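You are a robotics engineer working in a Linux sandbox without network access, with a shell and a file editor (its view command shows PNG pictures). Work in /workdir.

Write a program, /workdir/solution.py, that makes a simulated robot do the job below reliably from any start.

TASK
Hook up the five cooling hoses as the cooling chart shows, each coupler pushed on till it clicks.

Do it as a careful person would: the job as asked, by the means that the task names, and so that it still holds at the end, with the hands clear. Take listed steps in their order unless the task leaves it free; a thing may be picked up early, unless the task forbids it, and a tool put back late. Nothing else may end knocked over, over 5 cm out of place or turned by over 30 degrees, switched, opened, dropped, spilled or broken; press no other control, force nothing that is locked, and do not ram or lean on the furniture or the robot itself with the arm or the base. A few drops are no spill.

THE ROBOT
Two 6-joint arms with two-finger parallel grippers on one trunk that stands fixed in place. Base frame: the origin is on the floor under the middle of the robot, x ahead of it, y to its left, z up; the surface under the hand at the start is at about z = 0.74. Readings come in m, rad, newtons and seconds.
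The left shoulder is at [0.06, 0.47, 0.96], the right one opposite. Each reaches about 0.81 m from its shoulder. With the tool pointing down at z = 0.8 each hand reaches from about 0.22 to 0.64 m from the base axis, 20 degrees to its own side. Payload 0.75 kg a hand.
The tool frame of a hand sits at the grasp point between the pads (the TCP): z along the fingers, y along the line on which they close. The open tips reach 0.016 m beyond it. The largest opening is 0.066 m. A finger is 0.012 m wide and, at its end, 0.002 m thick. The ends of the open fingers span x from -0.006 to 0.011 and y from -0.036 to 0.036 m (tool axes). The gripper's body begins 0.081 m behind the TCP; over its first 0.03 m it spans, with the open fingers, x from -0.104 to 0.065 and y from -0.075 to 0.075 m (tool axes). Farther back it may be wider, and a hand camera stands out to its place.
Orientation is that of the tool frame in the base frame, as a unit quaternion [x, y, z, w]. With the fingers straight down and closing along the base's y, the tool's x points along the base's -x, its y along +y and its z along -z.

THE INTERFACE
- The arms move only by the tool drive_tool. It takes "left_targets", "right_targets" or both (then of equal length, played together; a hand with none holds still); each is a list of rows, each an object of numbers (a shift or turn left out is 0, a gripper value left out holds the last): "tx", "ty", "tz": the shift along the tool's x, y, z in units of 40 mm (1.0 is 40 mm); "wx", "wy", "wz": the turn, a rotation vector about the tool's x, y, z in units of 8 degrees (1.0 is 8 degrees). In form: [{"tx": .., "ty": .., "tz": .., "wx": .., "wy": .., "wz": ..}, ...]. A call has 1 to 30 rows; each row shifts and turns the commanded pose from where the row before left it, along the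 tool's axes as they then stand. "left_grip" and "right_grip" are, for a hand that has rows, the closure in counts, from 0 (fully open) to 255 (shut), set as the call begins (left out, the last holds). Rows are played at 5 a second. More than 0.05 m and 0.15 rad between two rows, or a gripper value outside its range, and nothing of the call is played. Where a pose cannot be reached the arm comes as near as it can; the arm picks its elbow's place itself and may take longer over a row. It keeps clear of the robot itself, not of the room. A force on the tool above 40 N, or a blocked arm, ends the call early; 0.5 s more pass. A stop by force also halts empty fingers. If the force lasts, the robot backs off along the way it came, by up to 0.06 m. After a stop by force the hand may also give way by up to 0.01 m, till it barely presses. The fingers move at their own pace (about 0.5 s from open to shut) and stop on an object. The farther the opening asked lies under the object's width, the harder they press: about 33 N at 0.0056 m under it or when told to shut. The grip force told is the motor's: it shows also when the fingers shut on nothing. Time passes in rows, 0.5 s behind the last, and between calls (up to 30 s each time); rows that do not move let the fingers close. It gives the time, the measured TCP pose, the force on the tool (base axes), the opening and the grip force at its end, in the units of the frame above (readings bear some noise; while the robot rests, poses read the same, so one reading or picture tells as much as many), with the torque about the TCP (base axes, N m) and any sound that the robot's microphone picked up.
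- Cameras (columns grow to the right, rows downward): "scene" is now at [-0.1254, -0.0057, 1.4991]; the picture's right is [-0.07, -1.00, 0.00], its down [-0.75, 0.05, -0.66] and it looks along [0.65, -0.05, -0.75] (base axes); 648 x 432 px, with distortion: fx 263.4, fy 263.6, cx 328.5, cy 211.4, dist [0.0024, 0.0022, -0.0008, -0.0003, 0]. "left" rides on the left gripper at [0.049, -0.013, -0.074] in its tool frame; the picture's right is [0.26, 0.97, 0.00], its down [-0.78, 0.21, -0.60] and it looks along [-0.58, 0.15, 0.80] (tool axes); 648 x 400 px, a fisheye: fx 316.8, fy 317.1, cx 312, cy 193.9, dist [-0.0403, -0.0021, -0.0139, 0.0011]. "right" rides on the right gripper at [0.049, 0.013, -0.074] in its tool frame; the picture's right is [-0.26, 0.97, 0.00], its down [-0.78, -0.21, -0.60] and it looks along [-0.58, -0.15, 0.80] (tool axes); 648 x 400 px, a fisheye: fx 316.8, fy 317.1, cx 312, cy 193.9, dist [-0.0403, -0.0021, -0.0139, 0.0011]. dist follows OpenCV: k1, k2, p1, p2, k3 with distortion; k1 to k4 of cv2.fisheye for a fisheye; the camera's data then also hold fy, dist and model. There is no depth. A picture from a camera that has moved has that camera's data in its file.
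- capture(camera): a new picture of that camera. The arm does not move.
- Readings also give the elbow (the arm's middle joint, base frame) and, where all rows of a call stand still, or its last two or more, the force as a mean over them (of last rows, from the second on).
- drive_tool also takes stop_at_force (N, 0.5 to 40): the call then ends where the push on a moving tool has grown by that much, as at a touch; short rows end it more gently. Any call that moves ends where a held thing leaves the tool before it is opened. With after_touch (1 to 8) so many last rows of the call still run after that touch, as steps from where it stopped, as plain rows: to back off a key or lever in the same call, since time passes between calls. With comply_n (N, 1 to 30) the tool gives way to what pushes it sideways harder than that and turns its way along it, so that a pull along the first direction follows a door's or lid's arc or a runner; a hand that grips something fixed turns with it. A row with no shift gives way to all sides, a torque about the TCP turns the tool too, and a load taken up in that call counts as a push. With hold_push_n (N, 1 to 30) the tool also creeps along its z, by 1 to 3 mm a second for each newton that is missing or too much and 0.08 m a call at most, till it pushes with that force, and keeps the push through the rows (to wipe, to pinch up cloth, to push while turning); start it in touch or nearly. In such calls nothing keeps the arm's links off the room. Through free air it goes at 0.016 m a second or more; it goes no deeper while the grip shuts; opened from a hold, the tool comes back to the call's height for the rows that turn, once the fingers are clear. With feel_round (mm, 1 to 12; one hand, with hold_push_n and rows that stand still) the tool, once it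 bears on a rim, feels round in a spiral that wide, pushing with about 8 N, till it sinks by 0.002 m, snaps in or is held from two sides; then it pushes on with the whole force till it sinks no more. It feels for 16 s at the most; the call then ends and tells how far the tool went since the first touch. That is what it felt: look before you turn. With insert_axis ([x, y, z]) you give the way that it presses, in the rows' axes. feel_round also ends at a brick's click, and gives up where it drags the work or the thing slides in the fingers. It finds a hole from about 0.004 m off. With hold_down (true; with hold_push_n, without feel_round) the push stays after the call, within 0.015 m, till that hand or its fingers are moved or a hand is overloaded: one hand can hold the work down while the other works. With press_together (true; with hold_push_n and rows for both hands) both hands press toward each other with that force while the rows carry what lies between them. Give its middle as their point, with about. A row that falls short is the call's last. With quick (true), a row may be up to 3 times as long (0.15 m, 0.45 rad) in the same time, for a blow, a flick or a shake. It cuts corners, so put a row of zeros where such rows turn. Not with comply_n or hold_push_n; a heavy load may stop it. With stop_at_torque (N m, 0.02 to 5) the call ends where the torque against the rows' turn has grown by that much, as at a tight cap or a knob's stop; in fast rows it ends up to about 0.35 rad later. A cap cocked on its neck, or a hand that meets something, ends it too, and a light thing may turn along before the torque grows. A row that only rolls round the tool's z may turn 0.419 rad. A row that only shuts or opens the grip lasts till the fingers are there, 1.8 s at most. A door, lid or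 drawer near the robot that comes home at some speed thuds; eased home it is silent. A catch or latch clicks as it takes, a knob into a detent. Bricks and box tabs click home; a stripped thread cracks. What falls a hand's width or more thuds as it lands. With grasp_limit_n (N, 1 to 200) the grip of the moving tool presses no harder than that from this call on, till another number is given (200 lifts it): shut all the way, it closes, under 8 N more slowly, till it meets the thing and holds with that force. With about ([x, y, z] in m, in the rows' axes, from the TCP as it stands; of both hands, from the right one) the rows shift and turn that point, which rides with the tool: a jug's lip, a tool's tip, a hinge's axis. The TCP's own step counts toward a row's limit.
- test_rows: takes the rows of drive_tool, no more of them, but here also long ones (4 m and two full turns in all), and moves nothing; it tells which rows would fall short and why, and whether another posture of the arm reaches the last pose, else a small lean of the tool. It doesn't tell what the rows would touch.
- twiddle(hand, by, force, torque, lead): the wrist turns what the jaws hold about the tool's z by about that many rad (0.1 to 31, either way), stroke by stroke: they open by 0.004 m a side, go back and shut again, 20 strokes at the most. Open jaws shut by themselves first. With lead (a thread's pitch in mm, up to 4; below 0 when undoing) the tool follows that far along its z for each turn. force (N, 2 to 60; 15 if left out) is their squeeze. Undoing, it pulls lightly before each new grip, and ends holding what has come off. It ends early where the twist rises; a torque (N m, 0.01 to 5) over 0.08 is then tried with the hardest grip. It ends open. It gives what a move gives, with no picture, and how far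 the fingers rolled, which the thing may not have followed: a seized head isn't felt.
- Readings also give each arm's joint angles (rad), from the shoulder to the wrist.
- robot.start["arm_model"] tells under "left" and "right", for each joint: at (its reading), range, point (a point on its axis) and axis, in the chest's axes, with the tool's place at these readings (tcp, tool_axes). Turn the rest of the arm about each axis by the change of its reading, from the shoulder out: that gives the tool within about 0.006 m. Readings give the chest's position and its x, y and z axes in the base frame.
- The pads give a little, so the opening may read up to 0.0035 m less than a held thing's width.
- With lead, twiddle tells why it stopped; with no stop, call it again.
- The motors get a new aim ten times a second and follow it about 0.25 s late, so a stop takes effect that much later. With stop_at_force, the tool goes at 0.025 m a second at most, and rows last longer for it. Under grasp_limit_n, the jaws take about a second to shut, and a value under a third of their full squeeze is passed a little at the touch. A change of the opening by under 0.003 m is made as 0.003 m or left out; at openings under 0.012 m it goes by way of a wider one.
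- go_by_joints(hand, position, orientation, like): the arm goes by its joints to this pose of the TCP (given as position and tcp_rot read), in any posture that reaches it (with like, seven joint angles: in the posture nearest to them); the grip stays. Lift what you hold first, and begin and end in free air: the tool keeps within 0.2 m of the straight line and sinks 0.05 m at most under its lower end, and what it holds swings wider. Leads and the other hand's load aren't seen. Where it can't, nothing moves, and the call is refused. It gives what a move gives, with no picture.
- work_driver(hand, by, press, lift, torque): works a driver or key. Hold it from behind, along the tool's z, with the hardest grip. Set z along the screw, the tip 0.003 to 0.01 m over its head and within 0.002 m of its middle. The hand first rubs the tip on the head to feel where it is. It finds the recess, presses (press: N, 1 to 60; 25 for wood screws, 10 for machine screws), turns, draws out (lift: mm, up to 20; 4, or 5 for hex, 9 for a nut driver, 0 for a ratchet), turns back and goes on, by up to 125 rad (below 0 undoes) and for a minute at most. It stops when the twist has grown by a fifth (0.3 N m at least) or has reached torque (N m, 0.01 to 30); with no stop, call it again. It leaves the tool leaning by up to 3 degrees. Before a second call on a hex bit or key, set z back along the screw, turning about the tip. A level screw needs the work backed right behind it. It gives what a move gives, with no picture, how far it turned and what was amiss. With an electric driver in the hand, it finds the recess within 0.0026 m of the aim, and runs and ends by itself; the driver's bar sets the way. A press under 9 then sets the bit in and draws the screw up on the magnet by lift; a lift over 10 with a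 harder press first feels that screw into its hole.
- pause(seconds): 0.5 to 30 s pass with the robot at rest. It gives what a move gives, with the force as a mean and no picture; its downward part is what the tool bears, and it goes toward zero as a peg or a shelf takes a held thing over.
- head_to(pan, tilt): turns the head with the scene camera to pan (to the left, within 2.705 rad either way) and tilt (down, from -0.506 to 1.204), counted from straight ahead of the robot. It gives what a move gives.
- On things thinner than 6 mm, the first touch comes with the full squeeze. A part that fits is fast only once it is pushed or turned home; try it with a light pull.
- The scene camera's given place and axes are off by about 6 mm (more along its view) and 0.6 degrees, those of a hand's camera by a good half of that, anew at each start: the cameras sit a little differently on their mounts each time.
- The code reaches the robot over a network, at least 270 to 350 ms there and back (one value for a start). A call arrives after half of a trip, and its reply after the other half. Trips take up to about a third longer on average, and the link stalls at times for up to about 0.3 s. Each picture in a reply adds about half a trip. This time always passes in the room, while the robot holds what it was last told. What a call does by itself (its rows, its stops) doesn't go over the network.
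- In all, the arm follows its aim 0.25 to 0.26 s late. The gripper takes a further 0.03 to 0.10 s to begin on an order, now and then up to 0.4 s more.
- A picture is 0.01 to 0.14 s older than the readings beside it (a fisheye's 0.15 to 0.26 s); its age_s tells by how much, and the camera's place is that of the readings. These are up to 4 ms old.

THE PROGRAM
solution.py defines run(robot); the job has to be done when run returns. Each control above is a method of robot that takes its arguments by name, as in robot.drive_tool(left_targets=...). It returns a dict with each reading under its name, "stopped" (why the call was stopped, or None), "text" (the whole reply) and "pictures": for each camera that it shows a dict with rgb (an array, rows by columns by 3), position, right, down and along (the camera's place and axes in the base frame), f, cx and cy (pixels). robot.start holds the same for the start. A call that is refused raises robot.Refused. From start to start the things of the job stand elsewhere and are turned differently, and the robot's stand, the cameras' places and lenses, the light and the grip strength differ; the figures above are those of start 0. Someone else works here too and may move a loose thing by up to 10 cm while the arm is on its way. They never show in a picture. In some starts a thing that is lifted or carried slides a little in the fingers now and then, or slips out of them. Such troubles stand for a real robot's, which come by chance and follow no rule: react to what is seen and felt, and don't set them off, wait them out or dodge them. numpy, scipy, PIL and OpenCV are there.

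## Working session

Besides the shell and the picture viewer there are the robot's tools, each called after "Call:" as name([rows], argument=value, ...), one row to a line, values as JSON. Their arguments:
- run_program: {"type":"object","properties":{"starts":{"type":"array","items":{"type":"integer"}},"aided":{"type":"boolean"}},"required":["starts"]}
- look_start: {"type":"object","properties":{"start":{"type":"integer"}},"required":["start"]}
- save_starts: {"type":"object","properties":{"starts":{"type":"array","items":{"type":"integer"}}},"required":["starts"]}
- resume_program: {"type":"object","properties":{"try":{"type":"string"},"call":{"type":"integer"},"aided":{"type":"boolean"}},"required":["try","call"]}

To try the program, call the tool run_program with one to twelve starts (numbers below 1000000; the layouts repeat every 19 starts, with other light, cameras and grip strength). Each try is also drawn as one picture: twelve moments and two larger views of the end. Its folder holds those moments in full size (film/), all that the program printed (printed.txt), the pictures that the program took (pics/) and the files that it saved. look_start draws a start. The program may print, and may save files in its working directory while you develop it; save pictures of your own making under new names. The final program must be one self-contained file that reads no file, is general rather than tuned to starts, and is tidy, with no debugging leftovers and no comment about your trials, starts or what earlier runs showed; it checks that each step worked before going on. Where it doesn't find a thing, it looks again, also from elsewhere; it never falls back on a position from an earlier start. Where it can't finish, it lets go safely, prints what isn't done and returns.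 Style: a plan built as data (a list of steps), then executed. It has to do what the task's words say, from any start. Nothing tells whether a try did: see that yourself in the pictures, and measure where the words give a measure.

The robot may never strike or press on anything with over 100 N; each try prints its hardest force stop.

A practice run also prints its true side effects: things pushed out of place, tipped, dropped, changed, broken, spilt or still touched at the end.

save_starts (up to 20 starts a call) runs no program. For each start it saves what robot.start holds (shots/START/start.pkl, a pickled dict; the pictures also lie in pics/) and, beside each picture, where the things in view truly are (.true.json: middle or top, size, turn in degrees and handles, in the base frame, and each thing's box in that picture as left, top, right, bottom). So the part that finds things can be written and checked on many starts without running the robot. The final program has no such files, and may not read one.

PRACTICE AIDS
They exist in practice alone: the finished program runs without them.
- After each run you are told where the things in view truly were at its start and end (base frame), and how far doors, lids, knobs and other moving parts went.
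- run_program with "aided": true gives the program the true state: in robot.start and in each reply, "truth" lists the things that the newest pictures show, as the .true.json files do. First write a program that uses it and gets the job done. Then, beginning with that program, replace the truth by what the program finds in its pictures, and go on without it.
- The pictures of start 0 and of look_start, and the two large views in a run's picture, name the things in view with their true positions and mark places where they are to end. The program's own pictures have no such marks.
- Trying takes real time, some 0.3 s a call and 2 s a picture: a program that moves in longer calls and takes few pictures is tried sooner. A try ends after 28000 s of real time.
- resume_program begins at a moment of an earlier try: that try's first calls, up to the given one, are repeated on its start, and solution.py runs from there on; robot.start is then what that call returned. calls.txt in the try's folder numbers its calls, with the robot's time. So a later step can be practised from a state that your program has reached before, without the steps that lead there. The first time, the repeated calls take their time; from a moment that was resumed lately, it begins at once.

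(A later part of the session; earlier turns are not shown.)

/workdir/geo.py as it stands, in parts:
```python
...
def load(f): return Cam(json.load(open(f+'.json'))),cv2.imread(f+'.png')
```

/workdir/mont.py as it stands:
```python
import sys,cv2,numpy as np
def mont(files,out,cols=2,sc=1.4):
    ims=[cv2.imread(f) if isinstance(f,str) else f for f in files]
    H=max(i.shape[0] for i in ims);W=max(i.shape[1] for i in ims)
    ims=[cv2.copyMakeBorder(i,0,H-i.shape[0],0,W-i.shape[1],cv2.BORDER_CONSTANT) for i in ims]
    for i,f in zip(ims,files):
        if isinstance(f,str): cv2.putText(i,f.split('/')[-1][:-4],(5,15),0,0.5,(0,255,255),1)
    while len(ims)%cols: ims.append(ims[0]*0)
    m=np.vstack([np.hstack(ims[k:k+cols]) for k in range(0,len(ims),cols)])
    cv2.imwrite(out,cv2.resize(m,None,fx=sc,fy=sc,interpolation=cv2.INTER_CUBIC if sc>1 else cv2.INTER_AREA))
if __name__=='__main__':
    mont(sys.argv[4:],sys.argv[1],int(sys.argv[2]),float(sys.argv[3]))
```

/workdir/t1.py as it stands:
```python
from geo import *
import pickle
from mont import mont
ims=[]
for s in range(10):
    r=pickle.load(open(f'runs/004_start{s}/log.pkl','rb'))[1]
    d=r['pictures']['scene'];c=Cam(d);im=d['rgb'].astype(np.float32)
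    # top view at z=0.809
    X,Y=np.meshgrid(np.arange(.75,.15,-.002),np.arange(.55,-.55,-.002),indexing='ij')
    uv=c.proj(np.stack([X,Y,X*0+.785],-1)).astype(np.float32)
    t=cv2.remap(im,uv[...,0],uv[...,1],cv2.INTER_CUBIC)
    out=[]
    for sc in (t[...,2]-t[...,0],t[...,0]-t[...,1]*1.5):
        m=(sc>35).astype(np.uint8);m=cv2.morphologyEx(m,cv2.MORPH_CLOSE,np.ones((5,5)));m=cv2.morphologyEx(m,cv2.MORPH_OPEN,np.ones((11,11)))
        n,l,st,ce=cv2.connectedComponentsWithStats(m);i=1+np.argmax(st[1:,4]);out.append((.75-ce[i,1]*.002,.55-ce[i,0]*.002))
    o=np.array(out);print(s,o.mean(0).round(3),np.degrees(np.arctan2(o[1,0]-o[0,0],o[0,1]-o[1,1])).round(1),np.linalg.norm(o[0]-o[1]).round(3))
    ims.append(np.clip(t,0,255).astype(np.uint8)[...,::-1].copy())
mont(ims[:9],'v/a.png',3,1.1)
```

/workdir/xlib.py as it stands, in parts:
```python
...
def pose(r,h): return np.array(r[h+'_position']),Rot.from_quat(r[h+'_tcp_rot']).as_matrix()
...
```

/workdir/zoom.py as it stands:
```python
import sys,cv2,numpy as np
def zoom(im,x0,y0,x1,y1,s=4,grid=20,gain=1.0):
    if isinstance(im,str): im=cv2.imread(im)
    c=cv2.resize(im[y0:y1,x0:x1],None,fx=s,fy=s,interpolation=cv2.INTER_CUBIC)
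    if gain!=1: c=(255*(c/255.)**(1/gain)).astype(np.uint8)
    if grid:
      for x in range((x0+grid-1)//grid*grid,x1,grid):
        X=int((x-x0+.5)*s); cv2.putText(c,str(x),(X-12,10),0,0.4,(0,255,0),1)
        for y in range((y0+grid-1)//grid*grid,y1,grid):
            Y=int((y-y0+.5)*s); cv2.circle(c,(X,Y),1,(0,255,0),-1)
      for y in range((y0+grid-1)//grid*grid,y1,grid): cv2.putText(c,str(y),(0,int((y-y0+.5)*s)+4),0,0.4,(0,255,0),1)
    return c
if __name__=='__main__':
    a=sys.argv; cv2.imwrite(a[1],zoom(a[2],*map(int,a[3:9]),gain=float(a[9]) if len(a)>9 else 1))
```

View /workdir/v/a.png

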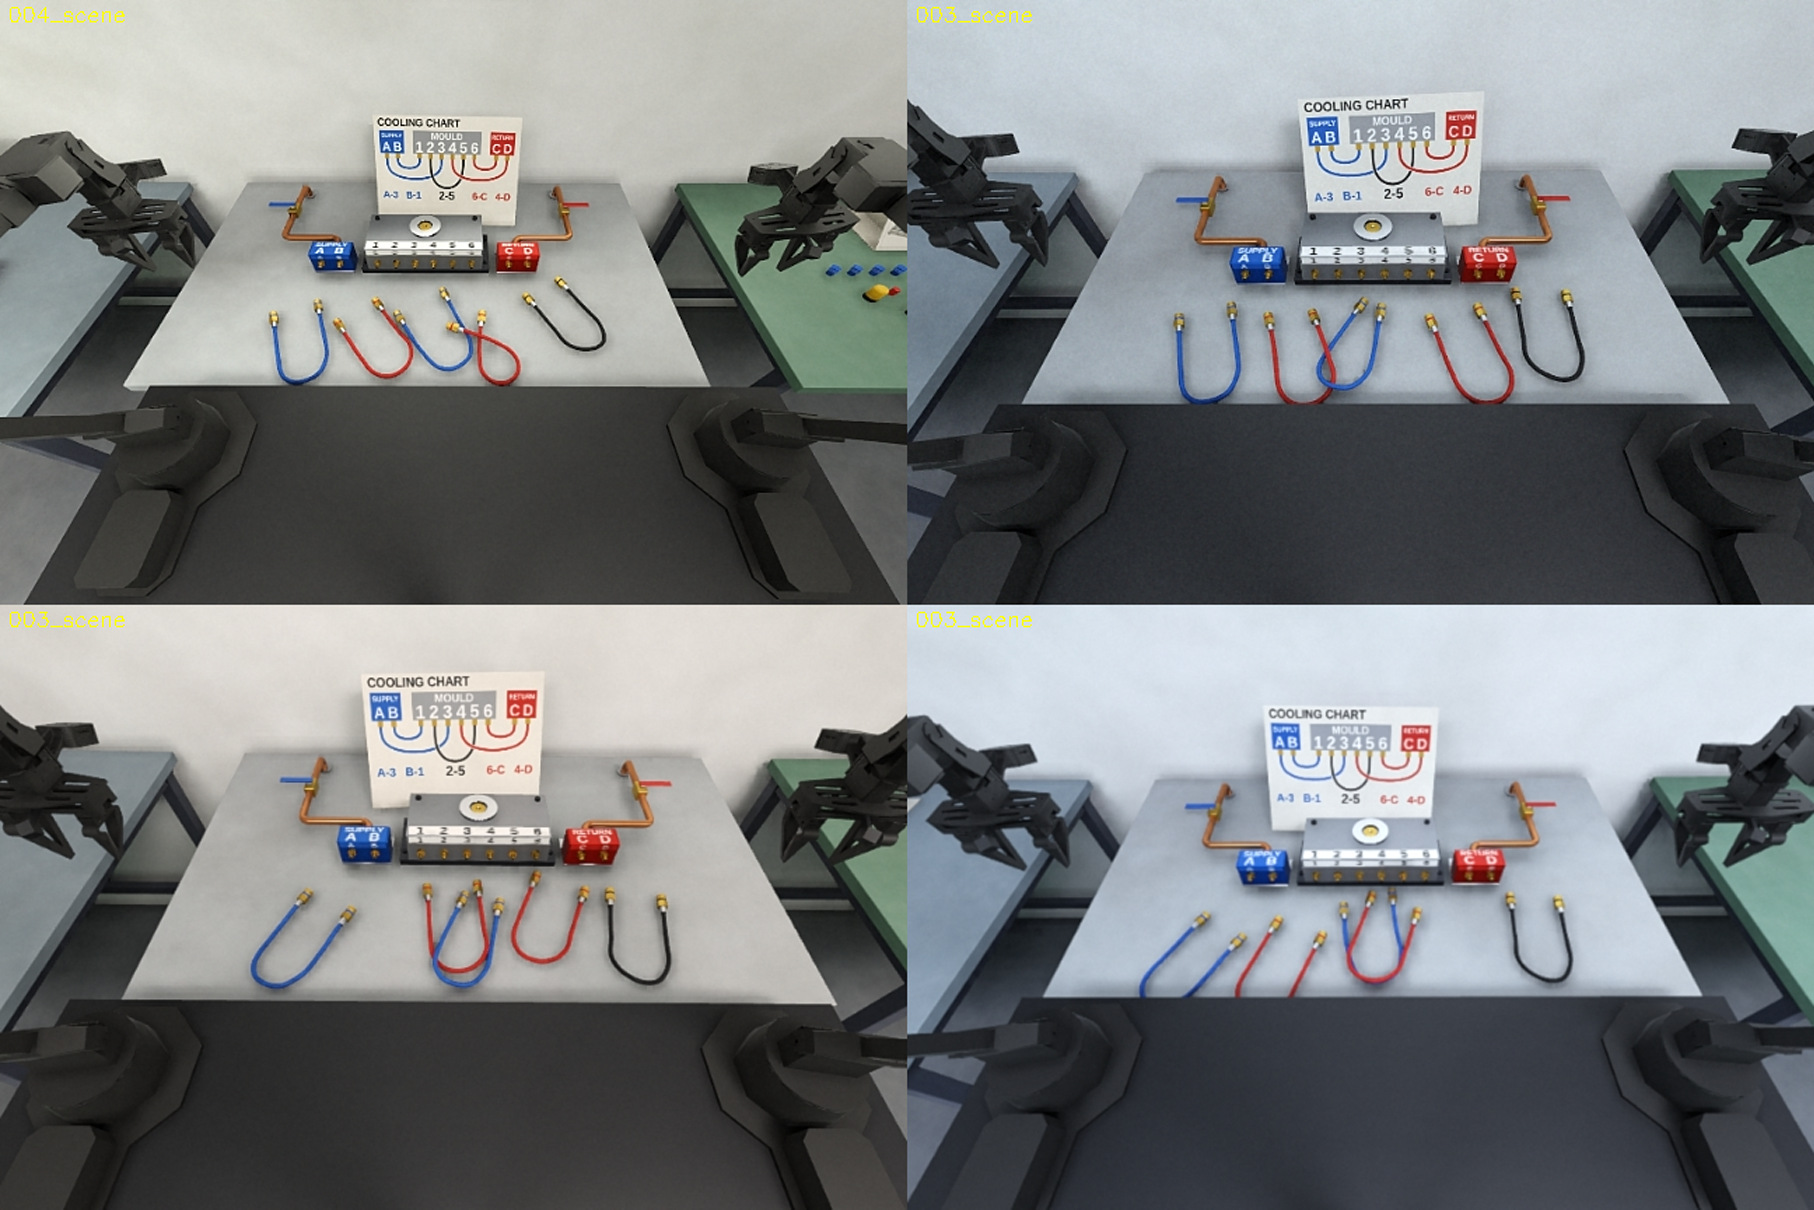

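View /workdir/v/b.png

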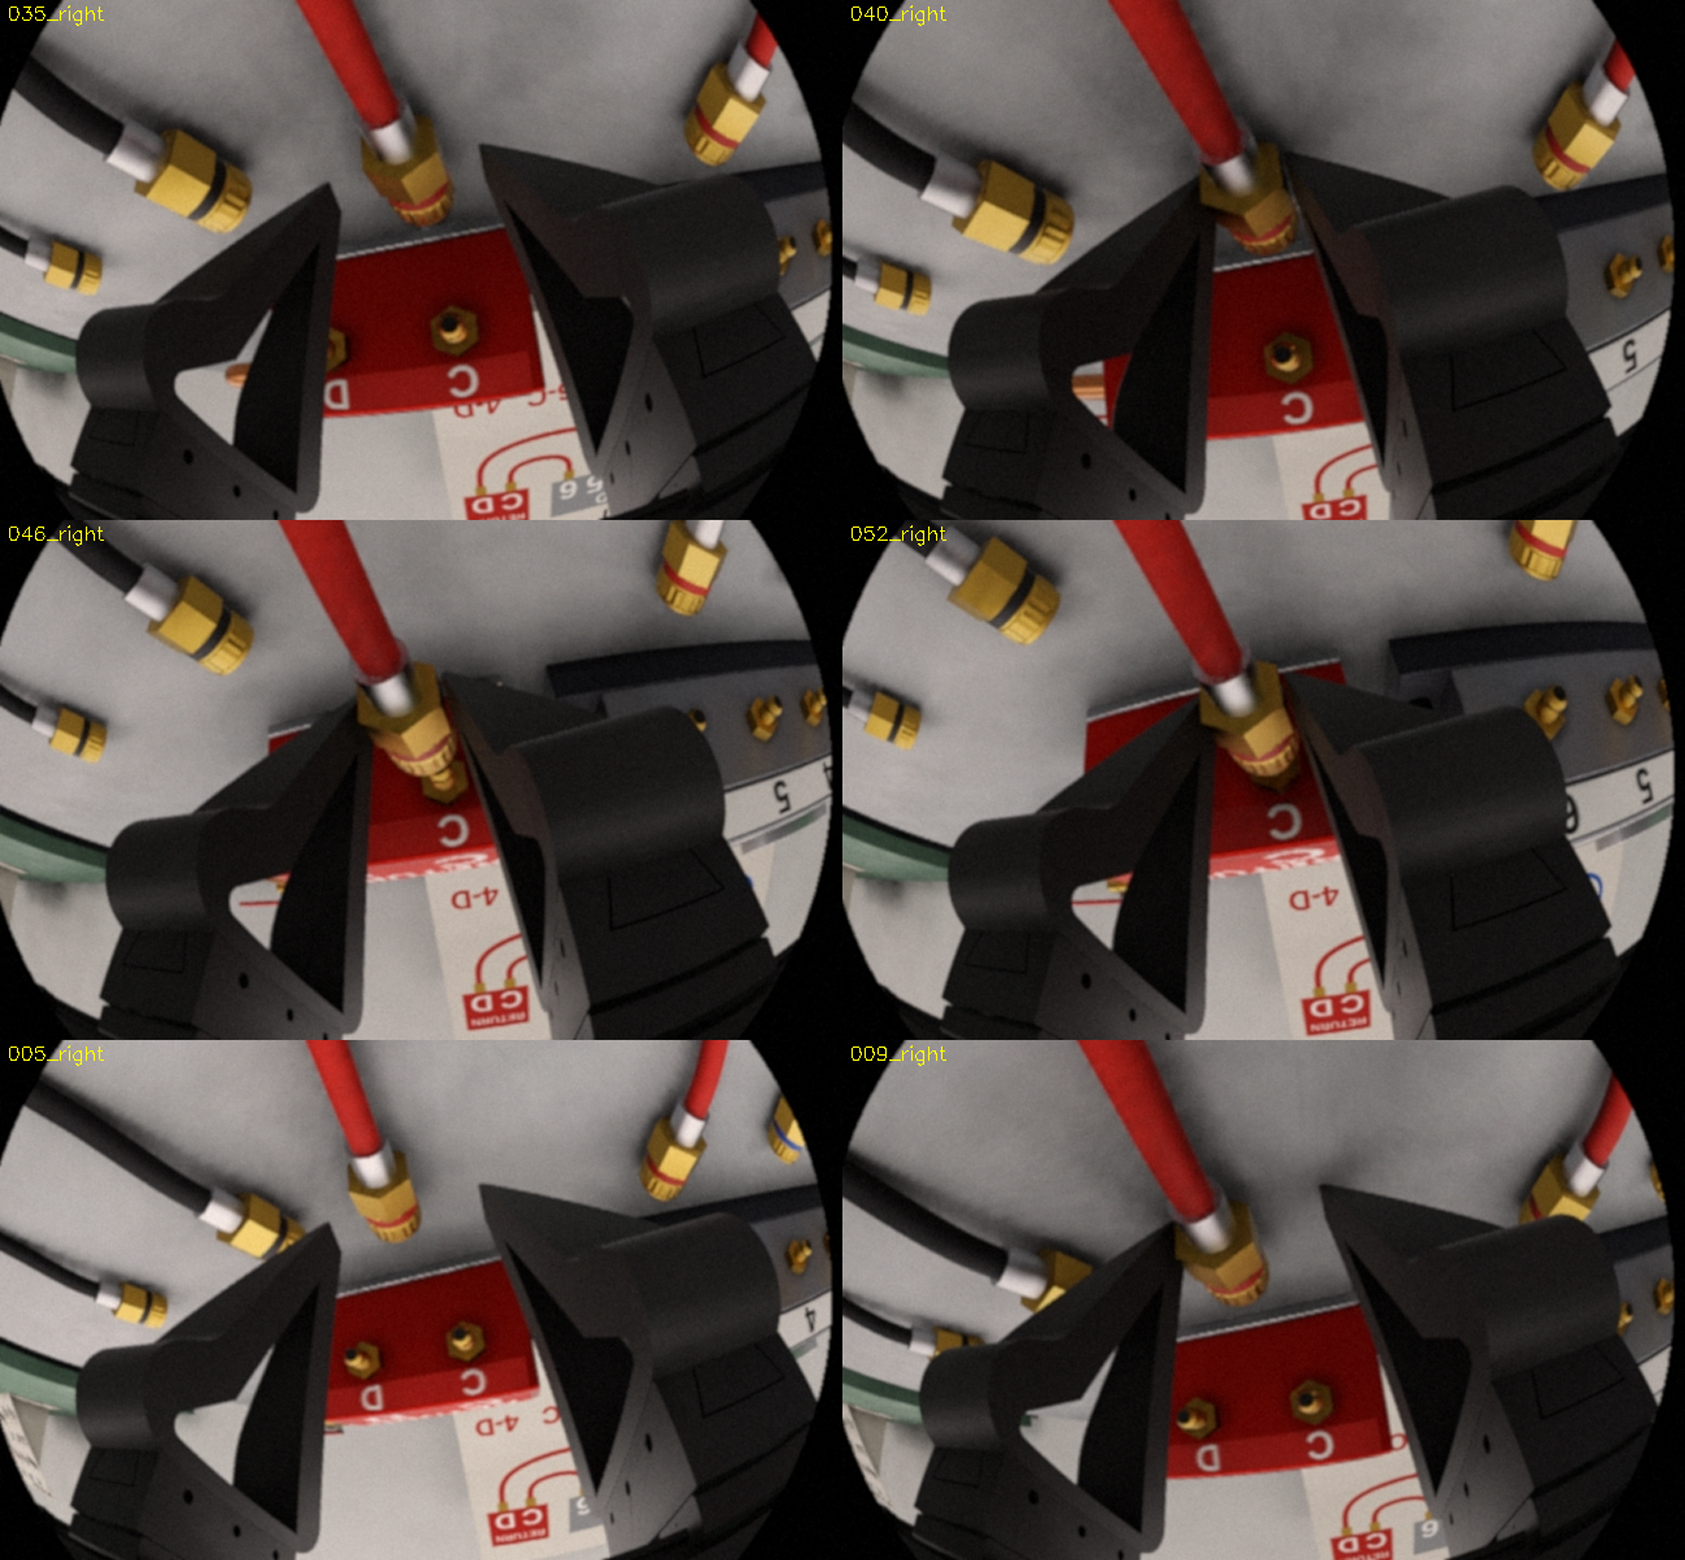

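```bash
cd /workdir && python -c "
import pickle,numpy as np
st=pickle.load(open('shots/0/start.pkl','rb'))
print(st.keys())
for h in ('left','right'):
    for k,v in st['arm_model'][h].items(): print(h,k,v)
print({k:v for k,v in st['pictures']['left'].items() if k!='rgb'})
for s in range(19):
    st=pickle.load(open(f'shots/{s}/start.pkl','rb'))
    d=st['pictures']['right']
    from xlib import *
    p,R=pose(st,'right')
    print(s,st['chest position'],np.round(st['chest axes'][0],3),np.round(R.T@(np.array(d['position'])-p),4),np.round(R.T@np.array(d['along']),3),d['f'],d['cx'],d['cy'],st['left_position'],st['right_position'])
L=pickle.load(open('runs/009_start14/log.pkl','rb'))
print(L[3].keys()); print(L[3]['text'][:900])
"

```

```text
dict_keys(['stopped', 'text', 'time_s', 'left_position', 'left_tcp_rot', 'left_wrist_force', 'left_wrist_torque', 'left_finger_gap', 'left_gripper_force', 'left_joint angles', 'left_elbow', 'right_position', 'right_tcp_rot', 'right_wrist_force', 'right_wrist_torque', 'right_finger_gap', 'right_gripper_force', 'right_joint angles', 'right_elbow', 'chest position', 'chest axes', 'head pan, tilt', 'pictures', 'arm_model'])
left at [0.36059, -0.06458, 0.0, 1.5879, 0.00052, 1.63869, 0.35814]
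left range [[-3.05433, 3.05433], [-1.81514, 1.22173], [0.0, 0.0], [0.03491, 3.10669], [-3.05433, 3.05433], [-1.8326, 2.19911], [-3.05433, 3.05433]]
left point [[0.06, 0.47, -0.048], [0.06, 0.47, 0.0], [0.06, 0.47, 0.0], [0.0975, 0.4559, 0.3032], [0.2844, 0.3854, 0.3127], [0.3779, 0.3501, 0.3174], [0.3759, 0.3508, 0.2127]]
left axis [[0.0, 0.0, -1.0], [0.3528, 0.9357, 0.0], [0.0, 0.0, 0.0], [0.3528, 0.9357, 0.0], [-0.9346, 0.3524, -0.0474], [0.3529, 0.9357, -0.0005], [0.0193, -0.0068, 0.9998]]
left slides [False, False, False, False, False, False, False]
left tcp [0.3741, 0.3515, 0.1177]
left tool_axes [[-0.9998, 0.0015, 0.0185], [0.0017, 1.0, 0.0067], [-0.0185, 0.0068, -0.9998]]
right at [0.96534, 0.57718, 0.0, 0.8498, 0.00209, 1.73905, 0.95661]
right range [[-3.05433, 3.05433], [-1.81514, 1.22173], [0.0, 0.0], [0.03491, 3.10669], [-3.05433, 3.05433], [-1.8326, 2.19911], [-3.05433, 3.05433]]
right point [[0.06, -0.47, -0.0481], [0.06, -0.47, 0.0], [0.06, -0.47, 0.0], [0.1816, -0.2944, 0.2189], [0.2943, -0.1316, 0.2476], [0.3506, -0.0503, 0.2619], [0.3489, -0.0522, 0.1572]]
right axis [[0.0, 0.0, 1.0], [-0.8222, 0.5692, 0.0], [0.0, 0.0, 0.0], [-0.8222, 0.5692, 0.0], [0.5633, 0.8137, 0.1433], [-0.8224, 0.5689, 0.0021], [-0.0156, -0.0189, -0.9997]]
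right slides [False, False, False, False, False, False, False]
right tcp [0.3475, -0.054, 0.0622]
right tool_axes [[-0.9999, -0.0081, 0.015], [-0.0084, 0.9998, -0.0188], [-0.0148, -0.0189, -0.9997]]
{'position': array([0.3271, 0.3386, 1.1521]), 'right': array([-0.2551,  0.9669,  0.011 ]), 'down': array([0.7872, 0.2011, 0.583 ]), 'along': array([ 0.5615,  0.1573, -0.8124]), 'f': 316.8, 'cx': 312.0, 'cy': 193.9, 'fy': 317.1, 'dist': array([-0.0403, -0.0021, -0.0139,  0.0011]), 'model': 'fisheye', 'age_s': 0.206}
0 [-0.0, 0.0001, 0.96] [1. 0. 0.] [ 0.0479  0.0133 -0.0736] [-0.577 -0.151  0.802] 316.8 312.0 193.9 [0.3741, 0.3516, 1.0778] [0.3473, -0.0541, 1.0224]
1 [0.0001, -0.0001, 0.96] [1. 0. 0.] [ 0.0483  0.0137 -0.0741] [-0.577 -0.152  0.803] 316.8 312.0 193.9 [0.378, 0.1772, 0.9918] [0.3311, -0.1223, 1.036]
2 [0.0001, 0.0001, 0.96] [1. 0. 0.] [ 0.0487  0.0121 -0.0742] [-0.577 -0.153  0.802] 316.8 312.0 193.9 [0.3405, 0.0942, 1.0355] [0.405, -0.2449, 1.0131]
3 [-0.0001, -0.0001, 0.96] [1. 0. 0.] [ 0.0481  0.013  -0.0741] [-0.579 -0.154  0.801] 316.8 312.0 193.9 [0.3167, 0.1586, 1.0591] [0.3223, -0.1434, 1.0396]
4 [0.0, -0.0001, 0.9601] [1. 0. 0.] [ 0.0481  0.0134 -0.0739] [-0.579 -0.152  0.801] 316.8 312.0 193.9 [0.3262, 0.1357, 1.0139] [0.3276, -0.1312, 0.9927]
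5 [0.0001, 0.0001, 0.9599] [1. 0. 0.] [ 0.049   0.0136 -0.0742] [-0.576 -0.152  0.803] 316.8 312.0 193.9 [0.2704, 0.1038, 1.0698] [0.4001, -0.2248, 0.9922]
6 [0.0002, 0.0002, 0.96] [1. 0. 0.] [ 0.0482  0.0123 -0.0738] [-0.578 -0.153  0.802] 316.8 312.0 193.9 [0.3414, 0.0879, 0.9914] [0.3575, -0.2161, 1.0169]
7 [0.0, -0.0002, 0.96] [1. 0. 0.] [ 0.0487  0.0123 -0.0739] [-0.576 -0.154  0.802] 316.8 312.0 193.9 [0.3487, 0.0515, 0.9905] [0.2989, -0.1904, 1.0827]
8 [-0.0001, 0.0002, 0.96] [1. 0. 0.] [ 0.0494  0.0135 -0.0738] [-0.577 -0.153  0.802] 316.8 312.0 193.9 [0.3183, 0.154, 1.0266] [0.337, -0.1023, 1.0242]
9 [-0.0001, 0.0002, 0.9599] [1. 0. 0.] [ 0.0492  0.0132 -0.0738] [-0.576 -0.153  0.803] 316.8 312.0 193.9 [0.3437, 0.0809, 0.9907] [0.369, -0.1954, 1.0343]
10 [0.0001, 0.0002, 0.96] [1. 0. 0.] [ 0.0486  0.0135 -0.0738] [-0.577 -0.151  0.803] 316.8 312.0 193.9 [0.2873, 0.2084, 1.1225] [0.3422, -0.0828, 1.0339]
11 [-0.0, 0.0001, 0.96] [1. 0. 0.] [ 0.0486  0.0142 -0.0734] [-0.578 -0.153  0.802] 316.8 312.0 193.9 [0.3967, 0.2726, 1.0148] [0.3362, -0.1042, 1.0125]
12 [-0.0002, -0.0001, 0.96] [1. 0. 0.] [ 0.0485  0.0134 -0.074 ] [-0.578 -0.155  0.801] 316.8 312.0 193.9 [0.3331, 0.118, 0.9917] [0.4135, -0.2963, 1.0502]
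13 [0.0, 0.0001, 0.9599] [1. 0. 0.] [ 0.0493  0.0135 -0.074 ] [-0.577 -0.154  0.802] 316.8 312.0 193.9 [0.4144, 0.3085, 1.0542] [0.3438, -0.0748, 0.9906]
14 [0.0, -0.0002, 0.96] [1. 0. 0.] [ 0.0477  0.013  -0.074 ] [-0.577 -0.153  0.802] 316.8 312.0 193.9 [0.3198, 0.1528, 1.0598] [0.283, -0.0551, 1.0658]
15 [0.0003, 0.0002, 0.9602] [1. 0. 0.] [ 0.0492  0.0132 -0.0739] [-0.579 -0.155  0.801] 316.8 312.0 193.9 [0.2819, 0.0648, 1.0557] [0.3373, -0.3086, 1.0854]
16 [-0.0003, 0.0, 0.9601] [1. 0. 0.] [ 0.0482  0.0135 -0.0741] [-0.576 -0.151  0.803] 316.8 312.0 193.9 [0.296, 0.1949, 1.0899] [0.3466, -0.0568, 0.9906]
17 [-0.0001, 0.0001, 0.9599] [1. 0. 0.] [ 0.0485  0.0137 -0.0739] [-0.576 -0.153  0.803] 316.8 312.0 193.9 [0.2866, 0.0399, 1.0511] [0.3002, -0.1878, 1.0838]
18 [0.0, -0.0001, 0.96] [1. 0. 0.] [ 0.0477  0.0136 -0.0739] [-0.577 -0.154  0.802] 316.8 312.0 193.9 [0.2639, 0.1215, 1.0905] [0.317, -0.1559, 1.0359]
dict_keys(['stopped', 'text', 'time_s', 'left_position', 'left_tcp_rot', 'left_wrist_force', 'left_wrist_torque', 'left_finger_gap', 'left_gripper_force', 'left_joint angles', 'left_elbow', 'right_position', 'right_tcp_rot', 'right_wrist_force', 'right_wrist_torque', 'right_finger_gap', 'right_gripper_force', 'right_joint angles', 'right_elbow', "right joints allow a turn about the tool's z of", 'chest position', 'chest axes', 'head pan, tilt', 'truth', 'pictures', 'cmd', 'tag'])
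time_s: 29.2
left_position: [0.3011, 0.5002, 1.0468]
left_tcp_rot: [0.001, 1.0, -0.009, -0.003]
left_wrist_force: [1.6, 0.4, 1.1]
left_wrist_torque: [-0.01, 0.07, 0.02]
left_finger_gap: 0.066
left_gripper_force: 0.1
left_joint angles: [-0.138, -0.379, 0.0, 1.997, 0.016, 1.531, -0.141]
left_elbow: [0.0049, 0.462, 1.2608]
right_position: [0.4889, -0.1831, 0.7567]
right_tcp_rot: [0.032, 0.965, -0.008, 0.26]
right_wrist_force: [-7.9, -6.1, 6.5]
right_wrist_torque: [-0.02, 0.08, 0.05]
right_finger_gap: 0.0396
right_gripper_force: 0.1
right_joint angles: [0.728, 0.698, 0.0, 1.705, -0.841, 0.499, 1.496]
right_elbow: [0.2381, -0.3111, 1.1512]
right joints allow a turn about the tool's z of: [1.571, -4.538]
chest position: [-0.0002, -0.0002, 0.96]
chest axes: [[1.0, 0.0, 0.0002], [0.0, 1.0, 0.0], [-0.0002, 0.0, 1.0]]
head pan, tilt: [0.14, 0.824]
```

```bash
cd /workdir && python zoom.py v/a.png runs/004_start1/pics/003_scene.png 160 50 490 300 5 0; ls runs/003_start14/pics runs/006_start14/pics runs/011_start14/pics | grep png | tr '\n' ' '
```

```text
000_left.png 000_right.png 000_scene.png 005_scene.png 007_right.png 010_right.png 012_right.png 014_right.png 017_right.png 019_right.png 023_left.png 025_left.png 028_left.png 029_scene.png 000_left.png 000_right.png 000_scene.png 005_right.png 007_right.png 009_right.png 011_right.png 014_right.png 016_right.png 018_right.png 020_scene.png 071_right.png 073_right.png 076_right.png 077_scene.png 
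```

View /workdir/v/a.png

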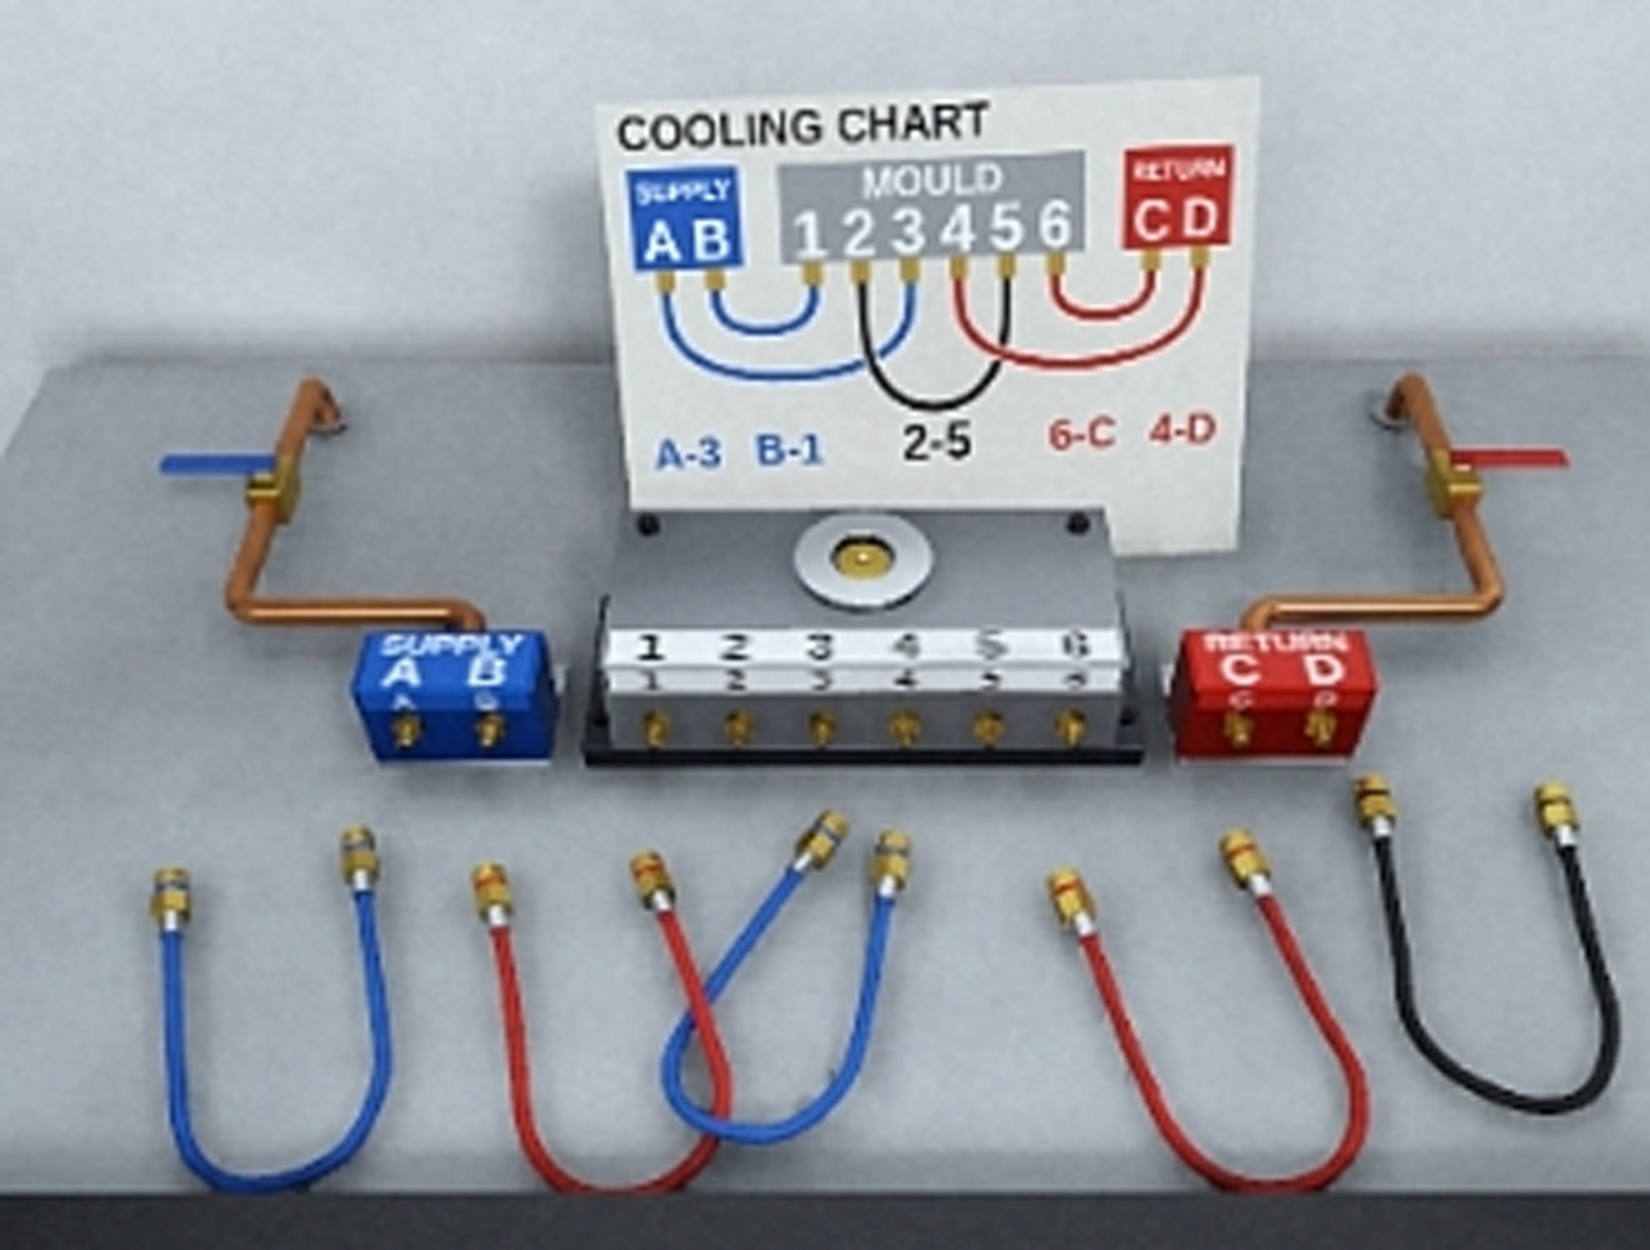

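```bash
mkdir -p /workdir/src && cd /workdir && cat > src/a_core.py <<'EOF'
"""Hooks up the five cooling hoses as the cooling chart shows."""
import itertools
from dataclasses import dataclass

import cv2
import numpy as np
from scipy.ndimage import map_coordinates
from scipy.optimize import least_squares
from scipy.spatial.transform import Rotation

X, Y, Z = np.eye(3)
TABLE = 0.74
SIDES = {"left": 1, "right": -1}


# ------------------------------------------------------------------ geometry

def turn(vector):
    """The rotation matrix of a rotation vector."""
    return cv2.Rodrigues(np.asarray(vector, float))[0]


def turn_of(matrix):
    return Rotation.from_matrix(matrix).as_rotvec()


def unit(v):
    return v / np.linalg.norm(v, axis=-1, keepdims=True)


def wrap(angle):
    return (angle + np.pi) % (2 * np.pi) - np.pi


def heading(v):
    return np.arctan2(v[..., 1], v[..., 0])


def frame(yaw, rise=0.0, roll=0.0):
    """Axes of a thing whose x has this yaw and rise and that is rolled about its x."""
    return turn(yaw * Z) @ turn(-rise * Y) @ turn(roll * X)


def leaning(pitch):
    """Tool axes with the fingers down, closing along y, and their tips swung forward by pitch."""
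    return turn(-pitch * Y) @ np.diag([-1.0, 1.0, -1.0])


class Camera:
    """A lens at a place; its axes are right, down and along."""

    def __init__(self, picture, place=None, axes=None):
        self.picture = picture
        if place is None:
            place = np.array(picture["position"], float)
            axes = np.array([picture[k] for k in ("right", "down", "along")], float).T
            axes = Rotation.from_matrix(axes).as_matrix()
        self.place, self.axes = place, axes
        self.f = np.array([picture["f"], picture.get("fy", picture["f"])])
        self.centre = np.array([picture["cx"], picture["cy"]])
        self.k = np.array(picture.get("dist", np.zeros(5)))
        self.fisheye = picture.get("model") == "fisheye"

    def at(self, place, axes):
        return Camera(self.picture, place, axes)

    def _bend(self, t):
        k, t2 = self.k, t * t
        return 1 + t2 * (k[0] + t2 * (k[1] + t2 * (k[2] + t2 * k[3])))

    def _distort(self, x, y):
        k, r2 = self.k, x * x + y * y
        g = r2 * (k[0] + r2 * (k[1] + r2 * k[4]))
        return np.stack([x * g + 2 * k[2] * x * y + k[3] * (r2 + 2 * x * x),
                         y * g + 2 * k[3] * x * y + k[2] * (r2 + 2 * y * y)], -1)

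    def pixel(self, points):
        q = (np.asarray(points, float) - self.place) @ self.axes
        if self.fisheye:
            r = np.hypot(q[..., 0], q[..., 1]) + 1e-12
            t = np.arctan2(r, q[..., 2])
            m = q[..., :2] * (t * self._bend(np.minimum(t, 1.2)) / r)[..., None]
        else:
            m = q[..., :2] / q[..., 2:]
            m = m + self._distort(m[..., 0], m[..., 1])
        return m * self.f + self.centre

    def ray(self, pixels):
        m = (np.asarray(pixels, float) - self.centre) / self.f
        if self.fisheye:
            t = d = np.linalg.norm(m, axis=-1, keepdims=True) + 1e-12
            for _ in range(8):
                t = d / self._bend(np.minimum(t, 1.2))
            v = np.concatenate([m * np.sin(t) / d, np.cos(t)], -1)
        else:
            v = m
            for _ in range(5):
                v = m - self._distort(v[..., 0], v[..., 1])
            v = unit(np.concatenate([v, np.ones_like(v[..., :1])], -1))
        return v @ self.axes.T

    def on_level(self, pixels, z):
        v = self.ray(pixels)
        return self.place + v * (z - self.place[2]) / v[..., 2:]


def sample(image, pixels):
    """The image's values at a grid of pixels, interpolated."""
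    p = np.asarray(pixels, np.float32)
    return cv2.remap(image, p[..., 0], p[..., 1], cv2.INTER_LINEAR)


def blur(image, sigma):
    return cv2.GaussianBlur(image, (0, 0), sigma)


def ramp(value, low, high):
    return np.clip((value - low) / (high - low), 0, 1)
EOF
cat > src/b_arm.py <<'EOF'


# ---------------------------------------------------------------------- arms

JOINTS = [0, 1, 3, 4, 5, 6]
STIFFNESS = np.array([78.0, 200.0, 190.0, 40.0, 90.0, 25.0])    # N m per rad
LAST_LINK = np.array([-Z, Y, X]).T


class Arm:
    """Kinematics of one arm. Its angles are the readings, mirrored for the left arm."""

    def __init__(self, start, side):
        model = start["arm_model"][side]
        _, shoulder, _, elbow, _, wrist, _ = np.array(model["point"])
        self.shoulder = shoulder + np.array(start["chest position"])
        self.upper = np.linalg.norm(elbow - shoulder)
        self.fore = np.linalg.norm(wrist - elbow)
        self.hand = np.linalg.norm(np.array(model["tcp"]) - wrist)
        forward = np.cross(model["axis"][1], Z)
        self.crank = np.arctan2((elbow - shoulder) @ forward, (elbow - shoulder)[2]) - model["at"][1]
        self.mirror = np.array([-SIDES[side], 1, 1, -SIDES[side], 1, -SIDES[side]])
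        self.low, self.high = np.array(model["range"])[JOINTS].T

    def _links(self, q):
        waist = turn(q[0] * Z)
        fore = waist @ turn((q[1] + q[2] - np.pi / 2) * Y)
        elbow = self.shoulder + waist @ turn((q[1] + self.crank) * Y)[:, 2] * self.upper
        return waist, fore, elbow, elbow + fore[:, 0] * self.fore

    def pose(self, q):
        _, fore, _, wrist = self._links(q)
        axes = fore @ turn(q[3] * X) @ turn(q[4] * Y) @ turn(q[5] * X) @ LAST_LINK
        return wrist + axes[:, 2] * self.hand, axes

    def jacobian(self, q):
        waist, fore, elbow, wrist = self._links(q)
        place, axes = self.pose(q)
        about = np.array([Z, waist[:, 1], waist[:, 1], fore[:, 0], fore @ turn(q[3] * X)[:, 1], axes[:, 2]])
        through = np.array([self.shoulder, self.shoulder, elbow, wrist, wrist, wrist])
        return np.vstack([np.cross(about, place - through).T, about.T])

    def stretch(self, place, axes):
        """The distance from shoulder to wrist that a pose asks for, as a share of the arm's length."""
        return np.linalg.norm(place - axes[:, 2] * self.hand - self.shoulder) / (self.upper + self.fore)

    def angles(self, place, axes, near=np.zeros(6)):
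        """The joint angles for a pose whose wrist posture is nearest to near."""
        wrist = place - axes[:, 2] * self.hand - self.shoulder
        a, b = self.upper, self.fore
        d = min(np.linalg.norm(wrist), a + b - 1e-6)
        lean = np.arctan2(np.hypot(*wrist[:2]), wrist[2]) - np.arccos((a * a + d * d - b * b) / (2 * a * d))
        bend = np.arccos(np.clip((d * d - a * a - b * b) / (2 * a * b), -1, 1))
        q = np.array([heading(wrist), lean - self.crank, bend + self.crank])
        m = self._links(q)[1].T @ axes @ LAST_LINK.T
        w = np.array([np.arctan2(m[1, 0], -m[2, 0]), np.arccos(np.clip(m[0, 0], -1, 1)), np.arctan2(m[0, 1], m[0, 2])])
        ways = [near[3:] + wrap(v - near[3:]) for v in (w, w * [1, -1, 1] + [np.pi, 0, np.pi])]
        return np.r_[q, min(ways, key=lambda v: np.abs(v - near[3:]).sum())]

    def margin(self, q):
        return min((q - self.low).min(), (self.high - q).min())


def between(a, b, step=0.03, swing=0.12, least=1):
    """Poses along the straight way from pose a to pose b."""
    r = turn_of(a[1].T @ b[1])
    n = int(max(least, np.ceil(np.linalg.norm(b[0] - a[0]) / step), np.ceil(np.linalg.norm(r) / swing)))
    return [(a[0] + (b[0] - a[0]) * t, a[1] @ turn(r * t)) for t in np.arange(1, n + 1) / n]
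EOF
cat > src/c_hand0.py <<'EOF'


class Hand:
    def __init__(self, robot, side):
        self.robot, self.side = robot, side
        self.arm = Arm(robot.start, side)
        self.read(robot.start)
        self.aim = self.pose
        self.log=[]

    def read(self, reply):
        s = self.side
        self.reply = reply
        self.pose = np.array(reply[s + "_position"]), Rotation.from_quat(reply[s + "_tcp_rot"]).as_matrix()
        self.q = self.arm.angles(*self.pose, np.array(reply[s + "_joint angles"])[JOINTS] * self.arm.mirror)
        self.gap = reply[s + "_finger_gap"]

    def drive(self, poses, grip=None, **options):
        for first in range(0, len(poses), 30):
            rows = []
            for place, axes in poses[first:first + 30]:
                shift = self.aim[1].T @ (place - self.aim[0]) / 0.04
                swing = turn_of(self.aim[1].T @ axes) / np.radians(8)
                rows.append(dict(zip(("tx", "ty", "tz", "wx", "wy", "wz"), map(float, [*shift, *swing]))))
                self.aim = place, axes
            if grip is not None:
                options[self.side + "_grip"] = grip
            q0=self.q
            self.read(self.robot.drive_tool(**{self.side + "_targets": rows}, **options))
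            self.log.append((q0,self.arm.angles(*self.aim,self.q),self.q,self.reply['stopped'],len(rows)))
            if self.reply["stopped"]:
                print('stopped',self.reply['stopped'])
                self.aim = self.pose
                return False
        return True

    def move(self, place, axes, step=0.03, **options):
        return self.drive(between(self.aim, (place, axes), step), **options)

    def jump(self, place, axes):
        q = self.arm.angles(place, axes)
        like = np.insert(q * self.arm.mirror, 2, 0.0)
        self.read(self.robot.go_by_joints(hand=self.side, position=place.tolist(), like=like.tolist(),
                                          orientation=Rotation.from_matrix(axes).as_quat().tolist()))
        self.aim = place, axes
        print('jump',self.side,np.round(q,2),np.round(self.q-q,3),self.reply['time_s'],self.reply['stopped'])
EOF
cat > t.py <<'EOF'
exec(open('src/a_core.py').read()+open('src/b_arm.py').read()+open('src/c_hand0.py').read())
import pickle
class R: pass
for s in (0,5,9):
  r=R(); r.start=pickle.load(open(f'shots/{s}/start.pkl','rb'))
  for h in SIDES:
    H=Hand(r,h);A=H.arm
    print(A.upper,A.fore,A.hand,A.crank,np.round(H.q*A.mirror-np.array(r.start[h+'_joint angles'])[JOINTS],4),np.abs(A.pose(H.q)[0]-H.pose[0]).max())
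import pickle
L=pickle.load(open('runs/009_start14/log.pkl','rb'))
for l in L[:20:3]:
    H.read(l);print(np.round(H.q*A.mirror-np.array(l['right_joint angles'])[JOINTS],4))
q=H.q;Jm=A.jacobian(q);print(np.abs(np.array([(A.pose(q+1e-6*e)[0]-A.pose(q)[0])/1e-6 for e in np.eye(6)]).T-Jm[:3]).max())
EOF
python t.py; cat t1.py >/dev/null; python t1.py
```

```text
0.30583541325359953 0.3000323982505889 0.19974105737178827 0.19595361558981714 [-0.0011  0.0008 -0.0007  0.0014  0.0004  0.    ] 1.1102230246251565e-16
0.30584167472730067 0.29999134987529225 0.19975832898780468 0.19594815398678667 [ 0.0005 -0.0006 -0.0013 -0.0003  0.003   0.0018] 2.220446049250313e-16
0.30588550145438403 0.29989101353658465 0.19974348550077925 0.1960017419257657 [ 0.0012  0.0011 -0.0015 -0.0013  0.0003  0.0011] 2.220446049250313e-16
0.305844274100399 0.2999818994539504 0.1997525218864583 0.1959723358249648 [ 0.     -0.0008  0.0009 -0.0009 -0.0007 -0.0008] 1.1102230246251565e-16
0.3058416256823129 0.2999873330659147 0.19975069461706507 0.1958813890723038 [-0.0004  0.0012 -0.0019  0.0006  0.0011 -0.0004] 1.249000902703301e-16
0.30581350526096784 0.30001423299570307 0.19974969336647302 0.19604128013752312 [ 0.0007 -0.0012 -0.0002 -0.0014  0.0005 -0.0003] 5.551115123125783e-17
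[-0.0008  0.0002 -0.0001 -0.0015 -0.0001  0.0024]
[-0.      0.0007 -0.0007  0.0021  0.0023 -0.0009]
0 [0.578 0.097] -1.3 0.496
1 [ 0.532 -0.01 ] -0.7 0.506
2 [ 0.6   -0.039] -1.8 0.502
3 [ 0.54  -0.001] -1.3 0.494
4 [0.548 0.014] -1.5 0.504
5 [ 0.575 -0.046] -2.1 0.494
6 [ 0.589 -0.043] -1.2 0.5
7 [ 0.568 -0.098] -1.9 0.49
8 [0.588 0.061] -0.8 0.499
9 [ 0.532 -0.057] -1.7 0.495Traceback (most recent call last):
  File "/workdir/t.py", line 12, in <module>
    H.read(l);print(np.round(H.q*A.mirror-np.array(l['right_joint angles'])[JOINTS],4))
    ~~~~~~^^^
  File "<string>", line 200, in read
KeyError: 'right_position'
```

```bash
cd /workdir && cat > x9.py <<'EOF'

import pickle
def run(robot):
    H={s:Hand(robot,s) for s in SIDES};log=[]
    def park(h): h.jump(np.array([.3,.5*SIDES[h.side],1.05]),leaning(0))
    def cap(h,**kw):
        r=robot.capture(camera=h.side);log.append(dict(side=h.side,reply=r,pose=h.pose,gap=h.gap,**kw))
    for h in H.values(): park(h)
    robot.head_to(pan=0,tilt=0.9)
    sc=robot.capture(camera='scene');d=sc['pictures']['scene'];c=Camera(d);im=d['rgb'].astype(np.float32)
    gx,gy=np.meshgrid(np.arange(.75,.15,-.002),np.arange(.55,-.55,-.002),indexing='ij')
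    t=sample(im,c.pixel(np.stack([gx,gy,gx*0+.785],-1)));out=[]
    for s in (t[...,2]-t[...,0],t[...,0]-t[...,1]*1.5):
        m=(s>35).astype(np.uint8);m=cv2.morphologyEx(m,cv2.MORPH_CLOSE,np.ones((5,5)));m=cv2.morphologyEx(m,cv2.MORPH_OPEN,np.ones((11,11)))
        n,l,st,ce=cv2.connectedComponentsWithStats(m);i=1+np.argmax(st[1:,4]);out.append((.75-ce[i,1]*.002,.55-ce[i,0]*.002))
    rig=np.mean(out,0)-[.012,0]
    cs=[t for t in sc['truth'] if 'coupler' in t['name']]
    cs.sort(key=lambda t:-t['centre'][1])
    P=np.radians(30)
    try:
      for s,h in H.items():
        k=SIDES[s]
        h.jump(np.array([.45,.42*k,.90]),leaning(np.radians(10)))
        for g in (0,120,175,255):
            h.drive([h.aim]*3,grip=g);cap(h,tag='fingers')
        for t in (cs[::k][1],cs[::k][2],cs[::k][4]):
            F=frame(np.radians(t['yaw']+90));R=F@leaning(P);c=np.array(t['centre'])
            if h.arm.stretch(c,R)>.97: continue
            h.move(h.aim[0]+[0,0,max(0,.86-h.aim[0][2])],h.aim[1],grip=120)
            h.jump(c+F@[-.015,0,.13],R)
            for off in ([-.015,0,.07],[-.006,0,.04]):
                h.move(c+F@off,R,step=.015);cap(h,tag='coupler',target=t)
        h.move(h.aim[0]+[0,0,.06],h.aim[1],grip=175)
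        first=True
        for y in (.275,.125,.025):
            port=np.array([rig[0]-.021,rig[1]+k*y,.785])
            for roll in (0,10,20,30):
                R=frame(0,0,-k*np.radians(roll))@leaning(P)
                if h.arm.stretch(port-[.01,0,0],R)<.96: break
            if first: h.jump(port+[-.07,0,.12],R)
            first=False
            for off in ([-.07,0,.06],[-.057,0,.03],[-.042,0,0.002]):
                h.move(port+off,R,step=.015);cap(h,tag='port',port=k*y,rig=rig,roll=roll)
            h.move(port+[-.07,0,.06],R)
        h.move(h.aim[0]+[-.05,0,.06],R);park(h)
    finally:
        pickle.dump(dict(start=robot.start,scene=sc,log=log,moves={s:h.log for s,h in H.items()}),open('log.pkl','wb'))
EOF
cat src/a_core.py src/b_arm.py src/c_hand0.py x9.py > solution.py
```

```text
(no output)
```

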